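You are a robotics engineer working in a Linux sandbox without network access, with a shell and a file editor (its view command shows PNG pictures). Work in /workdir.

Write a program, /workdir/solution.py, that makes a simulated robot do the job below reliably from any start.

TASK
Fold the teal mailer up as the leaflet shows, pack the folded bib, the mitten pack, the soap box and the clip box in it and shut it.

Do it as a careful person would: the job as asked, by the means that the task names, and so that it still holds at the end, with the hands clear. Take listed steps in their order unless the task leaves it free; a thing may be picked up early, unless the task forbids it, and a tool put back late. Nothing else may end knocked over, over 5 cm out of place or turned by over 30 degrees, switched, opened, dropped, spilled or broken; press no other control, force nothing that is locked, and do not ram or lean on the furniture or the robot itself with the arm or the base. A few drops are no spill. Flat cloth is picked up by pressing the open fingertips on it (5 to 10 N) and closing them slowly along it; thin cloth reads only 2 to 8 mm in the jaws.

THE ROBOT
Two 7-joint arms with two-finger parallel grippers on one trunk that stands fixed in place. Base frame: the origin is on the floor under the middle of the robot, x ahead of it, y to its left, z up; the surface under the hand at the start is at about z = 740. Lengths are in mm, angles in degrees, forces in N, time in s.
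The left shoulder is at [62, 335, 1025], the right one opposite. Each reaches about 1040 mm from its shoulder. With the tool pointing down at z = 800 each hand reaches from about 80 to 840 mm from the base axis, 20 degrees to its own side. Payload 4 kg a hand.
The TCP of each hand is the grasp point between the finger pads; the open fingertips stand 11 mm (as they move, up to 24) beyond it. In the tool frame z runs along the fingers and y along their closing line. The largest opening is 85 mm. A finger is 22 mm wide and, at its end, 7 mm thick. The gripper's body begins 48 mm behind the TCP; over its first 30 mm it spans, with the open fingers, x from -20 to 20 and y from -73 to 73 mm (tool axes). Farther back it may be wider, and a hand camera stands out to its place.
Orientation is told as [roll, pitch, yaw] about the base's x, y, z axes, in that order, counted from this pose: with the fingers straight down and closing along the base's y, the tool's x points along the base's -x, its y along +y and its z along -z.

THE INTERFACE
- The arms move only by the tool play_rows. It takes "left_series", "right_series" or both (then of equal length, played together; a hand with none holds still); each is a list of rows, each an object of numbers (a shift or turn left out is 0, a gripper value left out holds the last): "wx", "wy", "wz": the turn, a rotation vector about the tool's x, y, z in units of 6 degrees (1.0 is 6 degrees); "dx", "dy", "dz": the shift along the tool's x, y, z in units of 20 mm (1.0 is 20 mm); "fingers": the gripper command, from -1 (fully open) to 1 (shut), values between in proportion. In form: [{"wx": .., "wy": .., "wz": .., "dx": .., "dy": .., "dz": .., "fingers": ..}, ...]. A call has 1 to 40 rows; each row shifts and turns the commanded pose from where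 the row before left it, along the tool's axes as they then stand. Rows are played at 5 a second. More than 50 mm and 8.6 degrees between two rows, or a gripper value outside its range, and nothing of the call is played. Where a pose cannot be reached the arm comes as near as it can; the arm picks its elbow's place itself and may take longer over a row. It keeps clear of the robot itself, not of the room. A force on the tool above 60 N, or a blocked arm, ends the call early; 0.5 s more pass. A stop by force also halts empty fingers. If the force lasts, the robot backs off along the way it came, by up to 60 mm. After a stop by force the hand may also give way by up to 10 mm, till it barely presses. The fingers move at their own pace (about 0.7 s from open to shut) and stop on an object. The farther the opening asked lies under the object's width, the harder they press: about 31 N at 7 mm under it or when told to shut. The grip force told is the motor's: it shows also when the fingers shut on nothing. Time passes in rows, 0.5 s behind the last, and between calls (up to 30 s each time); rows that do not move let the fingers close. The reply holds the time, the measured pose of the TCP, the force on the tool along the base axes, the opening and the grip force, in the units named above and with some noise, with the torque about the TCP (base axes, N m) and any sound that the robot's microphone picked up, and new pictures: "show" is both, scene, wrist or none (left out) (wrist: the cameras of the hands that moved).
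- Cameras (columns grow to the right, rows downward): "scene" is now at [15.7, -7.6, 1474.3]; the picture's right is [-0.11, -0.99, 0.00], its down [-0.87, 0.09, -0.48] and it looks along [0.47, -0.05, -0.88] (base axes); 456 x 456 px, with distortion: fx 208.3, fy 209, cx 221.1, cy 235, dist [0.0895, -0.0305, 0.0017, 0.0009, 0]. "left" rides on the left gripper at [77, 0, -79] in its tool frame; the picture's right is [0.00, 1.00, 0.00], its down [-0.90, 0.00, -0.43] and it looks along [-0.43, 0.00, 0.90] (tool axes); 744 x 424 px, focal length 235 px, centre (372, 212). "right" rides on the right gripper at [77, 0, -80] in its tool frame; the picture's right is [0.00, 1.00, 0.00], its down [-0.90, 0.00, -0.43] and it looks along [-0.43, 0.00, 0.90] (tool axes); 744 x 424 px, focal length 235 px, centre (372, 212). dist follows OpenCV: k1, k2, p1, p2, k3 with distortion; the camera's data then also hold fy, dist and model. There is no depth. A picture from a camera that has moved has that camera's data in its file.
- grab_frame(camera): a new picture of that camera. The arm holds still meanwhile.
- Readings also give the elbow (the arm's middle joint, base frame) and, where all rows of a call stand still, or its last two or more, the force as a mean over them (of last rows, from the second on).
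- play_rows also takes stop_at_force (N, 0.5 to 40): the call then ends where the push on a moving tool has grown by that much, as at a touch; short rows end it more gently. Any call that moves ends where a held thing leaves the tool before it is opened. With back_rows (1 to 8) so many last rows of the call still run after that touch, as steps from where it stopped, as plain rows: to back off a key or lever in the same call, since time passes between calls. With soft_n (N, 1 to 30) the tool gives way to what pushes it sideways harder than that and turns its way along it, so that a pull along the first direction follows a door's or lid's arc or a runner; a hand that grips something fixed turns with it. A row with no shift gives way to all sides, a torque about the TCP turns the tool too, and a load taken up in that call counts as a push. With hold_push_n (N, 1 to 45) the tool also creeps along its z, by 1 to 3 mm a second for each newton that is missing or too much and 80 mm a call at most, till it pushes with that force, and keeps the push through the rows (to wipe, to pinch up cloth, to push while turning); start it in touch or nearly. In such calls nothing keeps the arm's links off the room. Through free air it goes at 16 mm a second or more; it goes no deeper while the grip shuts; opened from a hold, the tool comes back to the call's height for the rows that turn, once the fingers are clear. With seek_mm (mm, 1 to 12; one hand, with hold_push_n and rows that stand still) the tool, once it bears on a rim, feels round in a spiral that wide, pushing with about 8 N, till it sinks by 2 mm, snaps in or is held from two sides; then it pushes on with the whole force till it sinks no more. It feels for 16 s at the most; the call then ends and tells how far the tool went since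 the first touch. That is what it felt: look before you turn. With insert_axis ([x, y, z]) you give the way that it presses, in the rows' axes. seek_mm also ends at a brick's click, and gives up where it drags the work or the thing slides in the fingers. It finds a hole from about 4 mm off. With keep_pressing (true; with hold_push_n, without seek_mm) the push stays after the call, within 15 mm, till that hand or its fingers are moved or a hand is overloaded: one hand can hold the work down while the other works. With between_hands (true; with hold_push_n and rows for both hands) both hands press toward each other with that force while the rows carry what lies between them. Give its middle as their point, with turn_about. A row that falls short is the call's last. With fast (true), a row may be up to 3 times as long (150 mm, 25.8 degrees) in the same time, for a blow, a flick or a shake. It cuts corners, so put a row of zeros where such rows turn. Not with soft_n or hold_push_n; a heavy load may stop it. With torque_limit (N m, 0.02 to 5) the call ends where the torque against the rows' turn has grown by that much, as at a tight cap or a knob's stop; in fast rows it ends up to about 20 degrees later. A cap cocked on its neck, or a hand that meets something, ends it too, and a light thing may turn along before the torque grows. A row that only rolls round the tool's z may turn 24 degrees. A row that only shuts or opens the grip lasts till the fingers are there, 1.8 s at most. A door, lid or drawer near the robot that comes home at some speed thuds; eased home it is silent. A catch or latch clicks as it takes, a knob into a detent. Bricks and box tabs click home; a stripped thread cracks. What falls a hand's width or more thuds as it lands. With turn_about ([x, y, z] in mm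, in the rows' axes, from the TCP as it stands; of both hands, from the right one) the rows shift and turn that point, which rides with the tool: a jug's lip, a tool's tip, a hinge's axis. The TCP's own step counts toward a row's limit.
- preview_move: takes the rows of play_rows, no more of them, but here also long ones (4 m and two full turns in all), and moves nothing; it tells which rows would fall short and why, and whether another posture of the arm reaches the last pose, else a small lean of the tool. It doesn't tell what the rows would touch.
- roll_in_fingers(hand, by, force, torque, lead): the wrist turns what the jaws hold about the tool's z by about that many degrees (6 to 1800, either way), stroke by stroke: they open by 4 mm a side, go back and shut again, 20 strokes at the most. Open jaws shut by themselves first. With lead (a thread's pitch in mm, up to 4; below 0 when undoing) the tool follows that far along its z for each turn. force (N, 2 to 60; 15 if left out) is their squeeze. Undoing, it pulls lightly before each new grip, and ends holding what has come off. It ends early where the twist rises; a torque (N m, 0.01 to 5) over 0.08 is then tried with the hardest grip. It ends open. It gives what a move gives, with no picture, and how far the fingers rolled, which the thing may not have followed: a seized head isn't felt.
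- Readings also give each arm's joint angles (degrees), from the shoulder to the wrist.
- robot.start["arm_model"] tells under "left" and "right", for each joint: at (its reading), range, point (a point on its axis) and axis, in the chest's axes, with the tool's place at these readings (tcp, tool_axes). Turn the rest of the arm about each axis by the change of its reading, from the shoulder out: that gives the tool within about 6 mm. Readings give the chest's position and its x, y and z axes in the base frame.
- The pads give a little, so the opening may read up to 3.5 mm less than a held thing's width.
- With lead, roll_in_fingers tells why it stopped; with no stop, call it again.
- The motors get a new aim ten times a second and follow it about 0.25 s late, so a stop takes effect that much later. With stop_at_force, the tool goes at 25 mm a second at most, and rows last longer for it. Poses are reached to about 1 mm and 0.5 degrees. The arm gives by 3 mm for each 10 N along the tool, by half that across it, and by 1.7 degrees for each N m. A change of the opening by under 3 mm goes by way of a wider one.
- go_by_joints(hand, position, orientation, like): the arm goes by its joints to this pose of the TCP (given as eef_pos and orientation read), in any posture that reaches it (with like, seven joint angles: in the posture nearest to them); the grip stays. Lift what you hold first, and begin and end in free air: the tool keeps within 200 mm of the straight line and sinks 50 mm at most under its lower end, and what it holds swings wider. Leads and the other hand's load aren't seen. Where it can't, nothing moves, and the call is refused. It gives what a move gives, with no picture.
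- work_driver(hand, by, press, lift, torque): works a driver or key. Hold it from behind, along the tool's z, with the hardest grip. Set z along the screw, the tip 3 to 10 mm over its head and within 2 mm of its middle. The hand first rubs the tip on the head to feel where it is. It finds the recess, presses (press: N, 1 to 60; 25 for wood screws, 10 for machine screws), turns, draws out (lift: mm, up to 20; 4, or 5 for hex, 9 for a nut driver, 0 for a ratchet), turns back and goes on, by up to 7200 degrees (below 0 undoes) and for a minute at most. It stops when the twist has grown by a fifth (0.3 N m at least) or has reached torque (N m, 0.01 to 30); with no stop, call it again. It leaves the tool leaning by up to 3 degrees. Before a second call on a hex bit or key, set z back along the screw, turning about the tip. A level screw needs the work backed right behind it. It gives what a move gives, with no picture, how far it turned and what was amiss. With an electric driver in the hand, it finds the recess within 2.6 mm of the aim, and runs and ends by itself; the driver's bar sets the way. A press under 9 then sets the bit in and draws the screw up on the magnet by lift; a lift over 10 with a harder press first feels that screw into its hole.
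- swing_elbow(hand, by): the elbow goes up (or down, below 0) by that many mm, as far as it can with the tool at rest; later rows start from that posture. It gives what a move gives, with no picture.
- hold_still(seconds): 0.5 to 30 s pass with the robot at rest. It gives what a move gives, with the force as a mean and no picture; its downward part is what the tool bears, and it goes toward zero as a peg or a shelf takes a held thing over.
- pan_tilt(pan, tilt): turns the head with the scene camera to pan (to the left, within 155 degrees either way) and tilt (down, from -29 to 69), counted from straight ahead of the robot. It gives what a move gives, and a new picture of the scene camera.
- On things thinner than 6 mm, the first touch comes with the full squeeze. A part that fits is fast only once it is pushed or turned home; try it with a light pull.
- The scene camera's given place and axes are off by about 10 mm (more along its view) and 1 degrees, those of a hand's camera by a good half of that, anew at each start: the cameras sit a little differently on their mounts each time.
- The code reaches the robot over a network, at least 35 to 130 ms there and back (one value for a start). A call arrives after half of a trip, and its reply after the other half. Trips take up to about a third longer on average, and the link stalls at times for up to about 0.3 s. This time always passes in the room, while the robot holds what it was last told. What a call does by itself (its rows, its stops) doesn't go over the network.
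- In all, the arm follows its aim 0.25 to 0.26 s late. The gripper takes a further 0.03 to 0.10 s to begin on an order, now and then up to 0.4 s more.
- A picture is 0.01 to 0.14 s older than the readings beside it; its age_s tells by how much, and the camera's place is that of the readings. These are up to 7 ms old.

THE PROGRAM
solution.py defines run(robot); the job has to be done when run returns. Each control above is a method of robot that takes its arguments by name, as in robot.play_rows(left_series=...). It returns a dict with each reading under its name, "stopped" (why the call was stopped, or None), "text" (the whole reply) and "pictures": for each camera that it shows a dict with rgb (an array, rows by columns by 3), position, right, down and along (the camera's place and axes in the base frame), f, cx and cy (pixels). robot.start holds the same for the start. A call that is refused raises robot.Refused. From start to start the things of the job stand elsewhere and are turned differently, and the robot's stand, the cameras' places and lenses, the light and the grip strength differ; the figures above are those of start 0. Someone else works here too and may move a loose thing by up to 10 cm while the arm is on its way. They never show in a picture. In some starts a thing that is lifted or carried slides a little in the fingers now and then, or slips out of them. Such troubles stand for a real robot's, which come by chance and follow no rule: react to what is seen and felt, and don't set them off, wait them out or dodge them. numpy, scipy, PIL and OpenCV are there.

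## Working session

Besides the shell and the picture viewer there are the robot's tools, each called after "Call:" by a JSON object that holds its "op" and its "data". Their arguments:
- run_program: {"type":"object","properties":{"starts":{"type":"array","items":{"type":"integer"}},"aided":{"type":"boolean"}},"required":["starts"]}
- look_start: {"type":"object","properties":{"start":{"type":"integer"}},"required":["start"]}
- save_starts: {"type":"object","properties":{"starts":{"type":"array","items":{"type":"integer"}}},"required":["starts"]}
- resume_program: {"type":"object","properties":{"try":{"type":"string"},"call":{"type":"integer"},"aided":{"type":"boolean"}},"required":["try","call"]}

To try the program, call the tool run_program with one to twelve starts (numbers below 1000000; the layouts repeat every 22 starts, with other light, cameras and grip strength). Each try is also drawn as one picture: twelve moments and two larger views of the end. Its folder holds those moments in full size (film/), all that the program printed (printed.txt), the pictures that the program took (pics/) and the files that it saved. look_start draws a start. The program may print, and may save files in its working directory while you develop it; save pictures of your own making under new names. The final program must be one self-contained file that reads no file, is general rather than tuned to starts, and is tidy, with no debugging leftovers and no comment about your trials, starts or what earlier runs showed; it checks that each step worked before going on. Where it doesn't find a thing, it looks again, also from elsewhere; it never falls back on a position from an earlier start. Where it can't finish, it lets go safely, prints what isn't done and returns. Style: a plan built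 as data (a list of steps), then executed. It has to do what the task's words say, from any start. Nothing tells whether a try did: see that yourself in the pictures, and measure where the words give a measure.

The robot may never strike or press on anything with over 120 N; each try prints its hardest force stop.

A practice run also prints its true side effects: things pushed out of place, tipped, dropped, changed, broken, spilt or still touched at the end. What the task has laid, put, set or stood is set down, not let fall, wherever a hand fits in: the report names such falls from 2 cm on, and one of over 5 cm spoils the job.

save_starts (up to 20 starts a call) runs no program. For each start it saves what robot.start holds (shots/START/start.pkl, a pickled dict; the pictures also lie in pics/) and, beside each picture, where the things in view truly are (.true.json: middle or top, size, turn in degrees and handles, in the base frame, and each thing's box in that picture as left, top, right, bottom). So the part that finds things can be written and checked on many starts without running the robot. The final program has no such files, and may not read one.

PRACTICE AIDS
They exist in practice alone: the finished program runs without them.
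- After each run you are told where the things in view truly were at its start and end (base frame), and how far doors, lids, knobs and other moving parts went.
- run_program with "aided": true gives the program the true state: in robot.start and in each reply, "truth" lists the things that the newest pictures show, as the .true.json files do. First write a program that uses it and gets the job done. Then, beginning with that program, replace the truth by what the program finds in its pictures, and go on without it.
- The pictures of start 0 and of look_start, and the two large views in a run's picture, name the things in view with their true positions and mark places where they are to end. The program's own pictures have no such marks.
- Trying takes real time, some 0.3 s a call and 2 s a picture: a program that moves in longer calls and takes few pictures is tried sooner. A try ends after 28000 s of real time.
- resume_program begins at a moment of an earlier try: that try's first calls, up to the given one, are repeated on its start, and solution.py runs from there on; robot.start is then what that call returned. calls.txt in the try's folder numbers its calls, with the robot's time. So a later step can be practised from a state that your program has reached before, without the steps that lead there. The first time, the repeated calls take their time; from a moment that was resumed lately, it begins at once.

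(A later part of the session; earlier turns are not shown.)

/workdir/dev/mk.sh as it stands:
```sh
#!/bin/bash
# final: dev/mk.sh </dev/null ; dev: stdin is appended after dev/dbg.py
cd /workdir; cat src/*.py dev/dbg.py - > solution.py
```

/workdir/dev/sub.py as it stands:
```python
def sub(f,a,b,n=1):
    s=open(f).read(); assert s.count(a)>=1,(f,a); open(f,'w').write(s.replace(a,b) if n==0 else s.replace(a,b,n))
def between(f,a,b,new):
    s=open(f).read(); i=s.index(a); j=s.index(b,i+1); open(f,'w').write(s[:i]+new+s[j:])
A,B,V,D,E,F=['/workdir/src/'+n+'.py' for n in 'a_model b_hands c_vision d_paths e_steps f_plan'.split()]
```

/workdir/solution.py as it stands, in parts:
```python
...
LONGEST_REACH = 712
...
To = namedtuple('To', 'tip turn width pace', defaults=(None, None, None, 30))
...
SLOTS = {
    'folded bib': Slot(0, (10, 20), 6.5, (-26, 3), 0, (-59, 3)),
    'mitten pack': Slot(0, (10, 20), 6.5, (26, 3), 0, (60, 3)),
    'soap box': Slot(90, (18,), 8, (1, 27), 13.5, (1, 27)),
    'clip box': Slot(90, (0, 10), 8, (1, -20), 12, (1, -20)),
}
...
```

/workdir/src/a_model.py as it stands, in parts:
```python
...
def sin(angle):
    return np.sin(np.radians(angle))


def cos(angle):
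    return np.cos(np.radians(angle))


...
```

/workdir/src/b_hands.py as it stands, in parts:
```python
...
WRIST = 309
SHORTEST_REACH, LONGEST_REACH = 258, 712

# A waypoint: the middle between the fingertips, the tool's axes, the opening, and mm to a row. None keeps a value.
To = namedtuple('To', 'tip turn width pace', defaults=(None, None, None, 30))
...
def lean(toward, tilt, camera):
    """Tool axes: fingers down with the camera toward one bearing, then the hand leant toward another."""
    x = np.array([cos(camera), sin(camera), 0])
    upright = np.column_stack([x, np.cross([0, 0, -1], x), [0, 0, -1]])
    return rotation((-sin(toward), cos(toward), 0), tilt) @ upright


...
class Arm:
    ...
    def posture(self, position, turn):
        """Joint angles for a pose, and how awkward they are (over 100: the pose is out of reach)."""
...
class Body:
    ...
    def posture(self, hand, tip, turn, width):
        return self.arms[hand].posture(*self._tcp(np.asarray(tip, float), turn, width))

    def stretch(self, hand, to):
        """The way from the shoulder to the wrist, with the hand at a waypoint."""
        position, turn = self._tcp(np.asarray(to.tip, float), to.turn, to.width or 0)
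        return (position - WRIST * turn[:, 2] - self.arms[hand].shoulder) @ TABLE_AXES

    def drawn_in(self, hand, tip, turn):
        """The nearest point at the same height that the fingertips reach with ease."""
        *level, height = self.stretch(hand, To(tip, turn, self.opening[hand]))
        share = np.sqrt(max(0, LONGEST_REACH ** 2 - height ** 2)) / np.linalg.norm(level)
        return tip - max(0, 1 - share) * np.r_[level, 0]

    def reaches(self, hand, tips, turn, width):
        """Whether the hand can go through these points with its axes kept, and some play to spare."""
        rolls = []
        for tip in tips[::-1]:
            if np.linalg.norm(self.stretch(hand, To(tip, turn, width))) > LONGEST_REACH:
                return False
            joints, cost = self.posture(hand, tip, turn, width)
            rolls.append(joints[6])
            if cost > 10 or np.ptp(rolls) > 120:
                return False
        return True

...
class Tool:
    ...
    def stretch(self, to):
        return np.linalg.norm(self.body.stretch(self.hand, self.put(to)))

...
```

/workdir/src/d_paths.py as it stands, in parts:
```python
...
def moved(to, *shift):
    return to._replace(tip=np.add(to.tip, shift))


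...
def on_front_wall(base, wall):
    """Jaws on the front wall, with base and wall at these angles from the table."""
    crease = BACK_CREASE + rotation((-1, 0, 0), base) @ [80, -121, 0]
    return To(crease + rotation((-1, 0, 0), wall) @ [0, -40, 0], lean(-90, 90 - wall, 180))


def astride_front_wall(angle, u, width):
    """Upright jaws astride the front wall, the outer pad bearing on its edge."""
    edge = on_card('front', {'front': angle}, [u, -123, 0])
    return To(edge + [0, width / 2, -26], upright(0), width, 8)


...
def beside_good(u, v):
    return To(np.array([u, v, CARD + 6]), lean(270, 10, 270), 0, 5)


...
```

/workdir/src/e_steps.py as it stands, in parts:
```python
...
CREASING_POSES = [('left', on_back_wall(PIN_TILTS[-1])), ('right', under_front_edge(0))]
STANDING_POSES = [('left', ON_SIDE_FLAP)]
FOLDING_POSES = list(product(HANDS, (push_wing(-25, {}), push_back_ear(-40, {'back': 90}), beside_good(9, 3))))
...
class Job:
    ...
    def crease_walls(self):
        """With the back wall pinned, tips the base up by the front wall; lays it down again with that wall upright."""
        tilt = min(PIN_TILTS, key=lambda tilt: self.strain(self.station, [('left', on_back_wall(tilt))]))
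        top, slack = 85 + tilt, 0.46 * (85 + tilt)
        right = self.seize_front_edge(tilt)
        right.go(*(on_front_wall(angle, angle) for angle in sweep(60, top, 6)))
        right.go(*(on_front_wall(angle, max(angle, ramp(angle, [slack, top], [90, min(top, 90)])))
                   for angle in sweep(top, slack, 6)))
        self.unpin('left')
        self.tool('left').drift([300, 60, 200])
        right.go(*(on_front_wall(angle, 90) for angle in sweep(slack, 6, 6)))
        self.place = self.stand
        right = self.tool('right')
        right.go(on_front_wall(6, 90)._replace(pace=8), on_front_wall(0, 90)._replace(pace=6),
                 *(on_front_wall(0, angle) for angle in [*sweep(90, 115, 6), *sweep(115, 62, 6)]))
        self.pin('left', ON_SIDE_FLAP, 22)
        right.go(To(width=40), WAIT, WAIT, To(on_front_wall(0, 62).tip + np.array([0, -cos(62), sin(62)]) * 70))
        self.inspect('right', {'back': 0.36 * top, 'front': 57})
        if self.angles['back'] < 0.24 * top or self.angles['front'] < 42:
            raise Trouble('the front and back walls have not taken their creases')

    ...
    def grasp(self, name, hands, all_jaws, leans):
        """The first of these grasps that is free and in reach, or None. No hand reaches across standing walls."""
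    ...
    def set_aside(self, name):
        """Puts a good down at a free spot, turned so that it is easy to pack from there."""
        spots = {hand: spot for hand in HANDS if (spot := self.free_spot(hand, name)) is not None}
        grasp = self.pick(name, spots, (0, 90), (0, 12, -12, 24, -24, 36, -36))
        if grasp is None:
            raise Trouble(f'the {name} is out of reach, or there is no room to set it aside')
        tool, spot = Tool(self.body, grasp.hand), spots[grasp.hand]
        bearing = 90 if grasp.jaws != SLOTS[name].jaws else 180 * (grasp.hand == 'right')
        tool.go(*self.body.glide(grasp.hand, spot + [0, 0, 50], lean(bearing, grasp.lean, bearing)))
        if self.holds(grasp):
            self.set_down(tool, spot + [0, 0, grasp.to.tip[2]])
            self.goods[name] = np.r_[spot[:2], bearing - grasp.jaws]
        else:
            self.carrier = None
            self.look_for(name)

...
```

```bash
cd /workdir; python - <<'P'
exec(open('dev/sub.py').read())
sub(E,"STANDING_POSES = [('left', ON_SIDE_FLAP)]","STANDING_POSES = [('left', ON_SIDE_FLAP), ('right', OFF_FRONT_WALL)]")
sub(E,"To(on_front_wall(0, 62).tip + np.array([0, -cos(62), sin(62)]) * 70))","OFF_FRONT_WALL)")
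sub(D,"def astride_front_wall(","OFF_FRONT_WALL = moved(on_front_wall(0, 62), 0, -70 * cos(62), 70 * sin(62))\n\n\ndef astride_front_wall(")
sub(D,"lean(270, 10, 270), 0, 5)","lean(270, 15, 270), 0, 5)")
sub(E,"""        bearing = 90 if grasp.jaws != SLOTS[name].jaws else 180 * (grasp.hand == 'right')
""","""        bearing = 90 if grasp.jaws != SLOTS[name].jaws else 180 * (grasp.hand == 'right')
        if not self.body.reaches(grasp.hand, [spot + [0, 0, 50], spot], lean(bearing, grasp.lean, bearing), grasp.span):
            bearing += 180
""")
between(B,"    def drawn_in(","    def reaches(",'''    def drawn_in(self, hand, tip, turn):
        """The nearest point at the same height that the fingertips reach with ease."""
        *level, height = self.stretch(hand, To(tip, turn, self.opening[hand]))
        for reach in LONGEST_REACH - np.arange(0, 161, 40):
            share = np.sqrt(max(0, reach ** 2 - height ** 2)) / np.linalg.norm(level)
            point = tip - max(0, 1 - share) * np.r_[level, 0]
            if abs(self.posture(hand, point, turn, self.opening[hand])[0][5]) < LARGEST_BEND:
                break
        return point

''')
sub(B,"SHORTEST_REACH, LONGEST_REACH = 258, 712\n","SHORTEST_REACH, LONGEST_REACH = 258, 712\nLARGEST_BEND = 114\n")
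P
(python dev/dry.py 3 > /tmp/d3 2>&1 & python dev/dry.py 13 317 > /tmp/d13 2>&1;  wait; python dev/dry.py 0 467 > /tmp/d0 2>&1 ); for f in d3 d13 d0; do echo == $f; awk '/^[0-9]/{s=$1; if(s==2)print; next} {k=s" "$1" "$2; if(c[s]++<4) print s,$0}' /tmp/$f | cut -c1-220; done
```

```text
== d3
1     rows clear_way/set_aside/pick 1 ('right', 247, 0, ('j4=143',), [430.0, 265.0, 74.0]) 
2 slide the blank to the table edge [370. 507. -50.] [260. 477. -45.] [280.  510.8  -0. ] {'folded bib': array([684., 572., 180.]), 'mitten pack': array([422., 888., 145.]), 'soap box': array([693., 205., 130.]), 'clip b
3     jump calibrate/view/fly 1 ('left', 712, 0, ('j7=174',), [88.0, 537.0, 301.0]) 
4     rows crease_walls 3 ('right', 264, 0, ('j4=142',), [281.0, 345.0, 63.0]) ('right', 245, 0, ('j4=145',), [272.0, 336.0, 58.0])
4     rows crease_walls 6 ('right', 245, 0, ('j4=145',), [272.0, 336.0, 58.0]) ('right', 256, 0, ('j4=143',), [257.0, 321.0, 98.0])
9     rows bend 7 ('right', 713, 0, ('j6=114',), [480.0, 605.0, 178.0]) ('right', 722, 0, (), [465.0, 628.0, 43.0])
14     rows roll_side/true_back_wall 1 ('left', 723, 0, (), [197.0, 652.0, 228.0]) 
16     rows roll_side 26 ('right', 482, 0, ('j7=-172',), [418.0, 511.0, 123.0]) ('right', 458, 0, ('j7=-174',), [368.0, 511.0, 42.0])
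16     rows roll_side 3 ('right', 458, 0, ('j7=-174',), [372.0, 511.0, 39.0]) ('right', 458, 0, ('j7=-174',), [372.0, 511.0, 39.0])
16     rows roll_side/<lambda>/seat_tabs 13 ('right', 457, 0, ('j7=-174',), [372.0, 511.0, 37.0]) ('right', 458, 0, ('j7=-173',), [380.0, 511.0, 38.0])
16     rows <lambda>/seat_tabs/grip 1 ('right', 458, 0, ('j7=-173',), [380.0, 511.0, 38.0]) 
18     rows fly/rise/drift 4 ('right', 460, 0, ('j7=-173',), [254.0, 497.0, 219.0]) ('right', 512, 0, ('j7=-173',), [254.0, 497.0, 309.0])
18     rows in_mailer/view/fly 2 ('right', 510, 0, ('j7=-173',), [254.0, 498.0, 305.0]) ('right', 507, 0, ('j7=-172',), [254.0, 499.0, 299.0])
18     rows pack/push_out 4 ('left', 727, 0, (), [285.0, 499.0, 128.0]) ('GAP', 107)
18     rows pack/push_out 28 ('left', 733, 0, (), [293.0, 507.0, 97.0]) ('GAP', 116)
19     rows pack/set_aside 6 ('right', 349, 0, ('j5=174',), [625.0, 523.0, 60.0]) ('right', 475, 0, ('j5=175',), [684.0, 562.0, 63.0])
19     rows pack/set_aside/set_down 10 ('right', 475, 0, ('j5=175',), [684.0, 562.0, 58.0]) ('right', 475, 0, ('j5=175',), [684.0, 562.0, 23.0])
19     rows pack/set_aside/set_down 8 ('right', 476, 0, ('j5=175',), [684.0, 564.0, 21.0]) ('right', 476, 0, ('j5=174',), [684.0, 564.0, 46.0])
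19     rows pack/pick/retire 5 ('right', 477, 0, ('j5=174',), [684.0, 564.0, 68.0]) ('right', 426, 0, ('j5=172',), [639.0, 534.0, 91.0])
20     rows pack 6 ('right', 367, 0, ('j7=-174',), [315.0, 501.0, 108.0]) ('right', 390, 0, ('j7=-173',), [281.0, 532.0, 69.0])
20     rows pack/set_down 4 ('right', 389, 0, ('j7=-172',), [281.0, 532.0, 64.0]) ('right', 386, 0, ('j7=-172',), [281.0, 532.0, 50.0])
20     rows pack/set_down 3 ('right', 387, 0, ('j7=-172',), [281.0, 533.0, 51.0]) ('right', 389, 0, ('j7=-172',), [281.0, 533.0, 64.0])
20     rows pack 3 ('right', 382, 0, ('j7=-173',), [281.0, 521.0, 84.0]) ('right', 371, 0, ('j7=-174',), [281.0, 496.0, 124.0])
26     rows bend 4 ('right', 706, 0, ('j6=115',), [474.0, 582.0, 257.0]) ('right', 722, 0, ('j6=117',), [481.0, 616.0, 197.0])
27     rows bend_tuck 32 ('GAP', 132) ('GAP', 126)
27     rows bend_tuck 4 ('GAP', 125) ('GAP', 125)
27     rows fly/rise/drift 3 ('GAP', 123) ('GAP', 133)
27     rows inspect/view/fly 2 ('GAP', 131) ('GAP', 129)
29     rows shut_lid 8 ('right', 264, 0, ('j4=143',), [315.0, 470.0, 111.0]) ('right', 275, 0, ('j7=173',), [315.0, 464.0, 100.0])
== d13
2 slide the blank to the table edge [ 16. 498.  21.] [  0. 400.   0.] [  0. 510.   0.] {'folded bib': array([-327.,  511.,  -92.]), 'mitten pack': array([-302.,  690.,   56.]), 'soap box': array([378., 555.,  21.]), 'cli
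6     rows bend 6 ('left', 373, 0, ('j7=173',), [-79.0, 524.0, 59.0]) ('left', 397, 0, ('j7=175',), [-67.0, 534.0, 59.0])
6     rows bend 3 ('left', 397, 0, ('j7=175',), [-67.0, 534.0, 59.0]) ('left', 389, 0, ('j7=173',), [-72.0, 528.0, 59.0])
9     rows bend 6 ('right', 371, 0, ('j7=173',), [79.0, 524.0, 59.0]) ('right', 395, 0, ('j7=175',), [67.0, 534.0, 59.0])
9     rows bend 3 ('right', 395, 0, ('j7=175',), [67.0, 534.0, 59.0]) ('right', 387, 0, ('j7=173',), [72.0, 528.0, 59.0])
18     rows pack/push_out 3 ('GAP', 127) ('GAP', 107)
18     rows pack/push_out 14 ('GAP', 107) ('GAP', 116)
18     rows pack/push_out 4 ('GAP', 120) ('GAP', 134)
19     rows pack/push_out 3 ('GAP', 128) ('GAP', 108)
19     rows pack/push_out 14 ('GAP', 108) ('GAP', 117)
19     rows pack/push_out 3 ('GAP', 121) ('GAP', 130)
27     rows bend_tuck 32 ('GAP', 132) ('GAP', 126)
27     rows bend_tuck 4 ('GAP', 125) ('GAP', 125)
27     rows fly/rise/drift 3 ('GAP', 123) ('GAP', 133)
27     rows inspect/view/fly 2 ('GAP', 131) ('GAP', 129)
== d0
2 slide the blank to the table edge [ 63. 590. -17.] [ 20. 550.   0.] [ 20. 527.   0.] {'folded bib': array([-320.,  656.,    0.]), 'mitten pack': array([-321.,  537.,  125.]), 'soap box': array([471., 542., 162.]), 'cli
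5     rows stand_walls/bend 6 ('right', 735, 0, (), [188.0, 814.0, 147.0]) ('right', 732, 0, (), [68.0, 814.0, 127.0])
6     rows bend 6 ('left', 395, 0, ('j7=173',), [-59.0, 541.0, 59.0]) ('left', 419, 0, ('j7=175',), [-47.0, 551.0, 59.0])
6     rows bend 3 ('left', 419, 0, ('j7=175',), [-47.0, 551.0, 59.0]) ('left', 411, 0, ('j7=173',), [-52.0, 545.0, 59.0])
9     rows bend 5 ('right', 384, 0, ('j7=173',), [96.0, 542.0, 59.0]) ('right', 401, 0, ('j7=175',), [87.0, 551.0, 59.0])
9     rows bend 3 ('right', 401, 0, ('j7=175',), [87.0, 551.0, 59.0]) ('right', 393, 0, ('j7=173',), [92.0, 545.0, 59.0])
18     rows pack/push_out 3 ('GAP', 127) ('GAP', 107)
18     rows pack/push_out 14 ('GAP', 107) ('GAP', 116)
18     rows pack/push_out 4 ('GAP', 120) ('GAP', 134)
19     rows pack/push_out 3 ('GAP', 128) ('GAP', 108)
19     rows pack/push_out 14 ('GAP', 108) ('GAP', 117)
19     rows pack/push_out 3 ('GAP', 121) ('GAP', 130)
27     rows bend_tuck 32 ('GAP', 132) ('GAP', 126)
27     rows bend_tuck 4 ('GAP', 125) ('GAP', 125)
27     rows fly/rise/drift 3 ('GAP', 123) ('GAP', 133)
27     rows inspect/view/fly 2 ('GAP', 131) ('GAP', 129)
```

```bash
cd /workdir; ls; wc -l src/*.py; cat dev/go.sh
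```

```text
dev
keep
pics
runs
shots
solution.py
src
start0
  129 src/a_model.py
  296 src/b_hands.py
  329 src/c_vision.py
  155 src/d_paths.py
  734 src/e_steps.py
   48 src/f_plan.py
 1691 total
#!/bin/bash
# dev/go.sh [LAST] | dev/go.sh RUN STEP [LAST]  (prints the call to resume from)
cd /workdir
if [ $# -le 1 ]; then echo "def run(robot): dev_run(robot, ${1:-None})" | dev/mk.sh
else d=$(ls -d runs/$1* | head -1); f=$(printf "%s/s%02d.pkl" $d $2)
python - <<P | dev/mk.sh
import base64,zlib
print("def run(robot):\n    import base64,zlib\n    open('in.pkl','wb').write(zlib.decompress(base64.b64decode(%r)))\n    dev_run(robot, ${3:-None}, 'in.pkl')" % base64.b64encode(zlib.compress(open("$f",'rb').read())))
P
echo $d; grep "^STEP $2 " $d/log.txt; fi
python -c "
import runpy; runpy.run_path('solution.py')"
```

```bash
cd /workdir; cat src/f_plan.py; cat dev/dbg.py 2>/dev/null | head -120
```

```text
# ---------------------------------------------------------------- the plan

PLAN = [
    ('find the mailer and the goods', Job.survey),
    ('set aside goods that lie in the way', Job.clear_way),
    ('slide the blank to the table edge', Job.slide_blank),
    ('calibrate the hand cameras', Job.calibrate),
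    ('crease the front and back walls', Job.crease_walls),
    ('stand the back and front walls up', Job.stand_walls),
    ('fold the left back ear in', Job.bend, 'left', 'back ear'),
    ('fold the left front ear in', Job.bend, 'left', 'front ear'),
    ('pass the front wall to the left hand', Job.hand_over, 'left'),
    ('fold the right back ear in', Job.bend, 'right', 'back ear'),
    ('fold the right front ear in', Job.bend, 'right', 'front ear'),
    ('raise the right side wall', Job.raise_side, 'right'),
    ('pass the front wall to the right hand', Job.hand_over, 'right'),
    ('raise the left side wall', Job.raise_side, 'left'),
    ('roll the left side wall in', Job.roll_side, 'left'),
    ('pass the front wall to the left hand', Job.hand_over, 'left'),
    ('roll the right side wall in', Job.roll_side, 'right'),
    ('let go of the front wall', Job.let_go, 'left'),
    *((f'pack the {name}', Job.pack, name) for name in SLOTS),
    ('hold the front wall', Job.hold_front, 'right', 55),
    ('fold the left wing in', Job.bend, 'left', 'wing'),
    ('let go of the front wall', Job.let_go, 'right'),
    ('hold the front wall', Job.hold_front, 'left', 60),
    ('fold the right wing in', Job.bend, 'right', 'wing'),
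    ('bend the tuck flap', Job.bend_tuck),
    ('let go of the front wall', Job.let_go, 'left'),
    ('shut the lid', Job.shut_lid),
]


def run(robot):
    job = Job(robot)
    for index, (what, step, *arguments) in enumerate(PLAN):
        try:
            step(job, *arguments)
        except (Trouble, ValueError) as trouble:
            print(f'Could not {what}: {trouble}.')
            print('Not done:', '; '.join(entry[0] for entry in PLAN[index:]))
            break
    else:
        print('The mailer is folded, packed and shut.')
    try:
        job.clear_hands()
    except Trouble as trouble:
        print(f'Could not take the hands clear: {trouble}.')
import pickle, time, sys, traceback
np.set_printoptions(suppress=True, precision=1, linewidth=200)
ARM_MODEL={'left': {'at': [-0.33, 15.91, -32.97, 84.52, 8.66, 82.13, 147.18], 'range': [[-175.0, 175.0], [-126.0, 126.0], [-175.0, 175.0], [2.0, 145.0], [-175.0, 175.0], [-117.0, 117.0], [-175.0, 175.0]], 'point': [[60.0, 330.0, -128.4], [60.0, 335.4, 0.0], [117.6, 342.1, 202.3], [171.9, 337.0, 405.6], [342.1, 219.7, 378.0], [430.2, 162.7, 363.5], [430.1, 162.6, 196.0]], 'axis': [[0.0, 0.0, -1.0], [-0.0057, 1.0, 0.0], [0.2741, 0.0016, 0.9617], [0.5186, 0.8419, -0.1492], [0.8324, -0.537, -0.137], [0.5421, 0.8403, 0.0], [0.0, 0.0001, -1.0]], 'slides': [False, False, False, False, False, False, False], 'tcp': [430.1, 162.6, 54.0], 'tool_axes': [[-1.0, 0.0001, 0.0], [0.0001, 1.0, 0.0001], [0.0, 0.0001, -1.0]]}, 'right': {'at': [-28.29, 29.45, -64.08, 83.18, 26.46, 83.59, 144.27], 'range': [[-175.0, 175.0], [-126.0, 126.0], [-175.0, 175.0], [2.0, 145.0], [-175.0, 175.0], [-117.0, 117.0], [-175.0, 175.0]], 'point': [[60.0, -330.0, -128.4], [57.5, -334.7, 0.0], [145.5, -389.4, 183.2], [233.5, -433.6, 369.2], [398.7, -308.0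, 349.1], [484.2, -246.4, 337.5], [484.4, -246.2, 170.0]], 'axis': [[0.0, 0.0, 1.0], [0.474, 0.8805, 0.0], [-0.4329, 0.233, -0.8708], [-0.4825, 0.7561, 0.4422], [-0.8075, -0.5796, 0.11], [-0.5832, 0.8123, -0.0008], [-0.0018, -0.0003, 1.0]], 'slides': [False, False, False, False, False, False, False], 'tcp': [484.6, -246.2, 28.0], 'tool_axes': [[-1.0, 0.0011, -0.0018], [0.0011, 1.0, 0.0003], [0.0018, 0.0003, -1.0]]}}
class Snap:
    """what a View needs, for offline use"""
    def __init__(s, reading, origin): s.reading, s.origin = reading, origin
    def call(s, *a, **k): return s.reading
    measured, width, pose = Body.measured, Body.width, Body.pose
DEV = dict(n=0, last=0, job=None, log=None, shots=[], truth={})
def log(*a):
    if DEV['log']: print(*a, file=DEV['log'], flush=True)
def ab(n):
    n = n.replace('wall top', 'top').replace('lid wing', 'wing').replace(' wall', '').replace(' flap', '')
    return n
def short(n): return ''.join(w[0] for w in n.split()).upper() if ' ' in n else n[:2].capitalize()
def tplace(t):
    c = t.get('centre') or t.get('middle'); return np.array([-c[1], c[0], wrap(t['yaw'] + 90)])
def instrument():
    call, fitted, view_init = Body.call, Job.fitted, View.__init__
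    def logged(s, control, **a):
        try: r = call(s, control, **a)
        finally: DEV['n'] += 1
        if control != 'grab_frame':
            DEV['last'] = DEV['n']; job = DEV['job']
            h = a.get('hand') or ('left' if 'left_series' in a else 'right')
            if control != 'hold_still' and job:
                t = job.tool(h)
                extra = ' | '.join(l for l in r['text'].split('\n') if not re.match(r'(left_|right_|time_s|chest|head|left joints|right joints)', l))[:160]
                log(f"{DEV['n']} {r['time_s']:.0f}s {control[:4]} {h[0]} tip{t.tip} F{t.force} w{t.width} j7 {r[h+'_joint angles'][6]:.0f} oF{job.tool(other(h)).force} {extra}")
        else:
            DEV['truth'] = {t['name']: t for t in r.get('truth', [])}
            job = DEV['job']
            keep = {k: v for k, v in r.items() if k != 'pictures'}; keep['pictures'] = {a['camera']: r['pictures'][a['camera']]}
            pickle.dump(dict(hand=a['camera'], reading=keep, origin=s.origin, place=job.place, angles=dict(job.angles), locked=set(job.locked), lenses=dict(job.lenses), goods=dict(job.goods)), open(f"v{DEV['n']:03d}.pkl", 'wb'))
        return r
    def logfit(s, views, place, expected):
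        t0 = time.time(); ok = fitted(s, views, place, expected); T = DEV['truth']
        sup = s.card.support(views, s.place, s.angles)
        true = {ab(n[12:]): t['now'] for n, t in T.items() if 'now' in t}
        text = ' '.join(f"{short(n)}={s.angles.get(n,0):.0f}" + (f"/{true[n]:.0f}" if n in true else '') for n in PANELS
                        if (n in s.angles and n not in s.locked) or (n in true and abs(true[n] - s.angles.get(n, 0)) > 4))
        err = s.place - tplace(T['teal mailer']) if 'teal mailer' in T else ''
        log(f"   {DEV['n']} FIT {ok} sup {sup.mean() if len(sup) else 0:.2f}/{len(sup)} {s.place} err{err} t{T.get('teal mailer',{}).get('tilt','')} {text} ({time.time()-t0:.1f}s)")
        return ok
    Body.call, Job.fitted = logged, logfit
    global find_good
    fg = find_good
    def logfind(views, name, *a):
        place, score = fg(views, name, *a); T = DEV['truth']
        err = ''
        if name in T and place is not None: err = place - tplace(T[name]); err[2] = wrap(err[2], 180)
        log(f"   {DEV['n']} GOOD {name} {place} {score:.2f} err{err}"); return place, score
    find_good = logfind
def dev_run(robot, last=None, state=None, plan=None):
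    DEV['log'] = open('log.txt', 'w'); instrument(); t0 = time.time()
    robot.start.setdefault('arm_model', ARM_MODEL)
    job = Job(robot); first = 0
    if state:
        d = pickle.load(open(state, 'rb')); first = d['index']; DEV['n'] = DEV['last'] = d['last']
        job.__dict__.update(d['job']); job.body.__dict__.update(d['body'])
        job.grips = {h: To(*g) for h, g in job.grips.items()}
    DEV['job'] = job; plan = plan or PLAN
    for index, (what, step, *arguments) in list(enumerate(plan))[first:last]:
        J = {k: v for k, v in job.__dict__.items() if k not in ('body', 'card')}; J['grips'] = {h: tuple(g) for h, g in job.grips.items()}
        pickle.dump(dict(index=index, last=DEV['last'], job=J, body={k: getattr(job.body, k) for k in ('origin', 'aim', 'opening')}), open(f's{index:02d}.pkl', 'wb'))
        log(f"STEP {index} {what} call {DEV['last']} real {time.time()-t0:.0f}s")
        try: step(job, *arguments)
        except Trouble as e:
            log('TROUBLE', e); print(index, what, 'TROUBLE', e); break
        except Exception:
            log(traceback.format_exc()); print(index, what, traceback.format_exc()[-600:]); break
    else:
        print('done', f'{time.time()-t0:.0f}s')
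        if last is None and plan is PLAN: job.clear_hands()
def peek(job, text='', cam='scene', keys=None):
    r = job.body.robot.grab_frame(camera=cam); DEV['n'] += 1
    T = {ab(t['name'][12:]): t['now'] for t in r.get('truth', []) if 'now' in t and t['name'].startswith('teal')}
    P = [tplace(t) for t in r.get('truth', []) if t['name'] == 'teal mailer']
    log(f"   {DEV['n']} PEEK {text}", ' '.join(f'{short(n)}={a}' for n, a in T.items() if not keys or any(k in n for k in keys)), P[0] if P else '')
```

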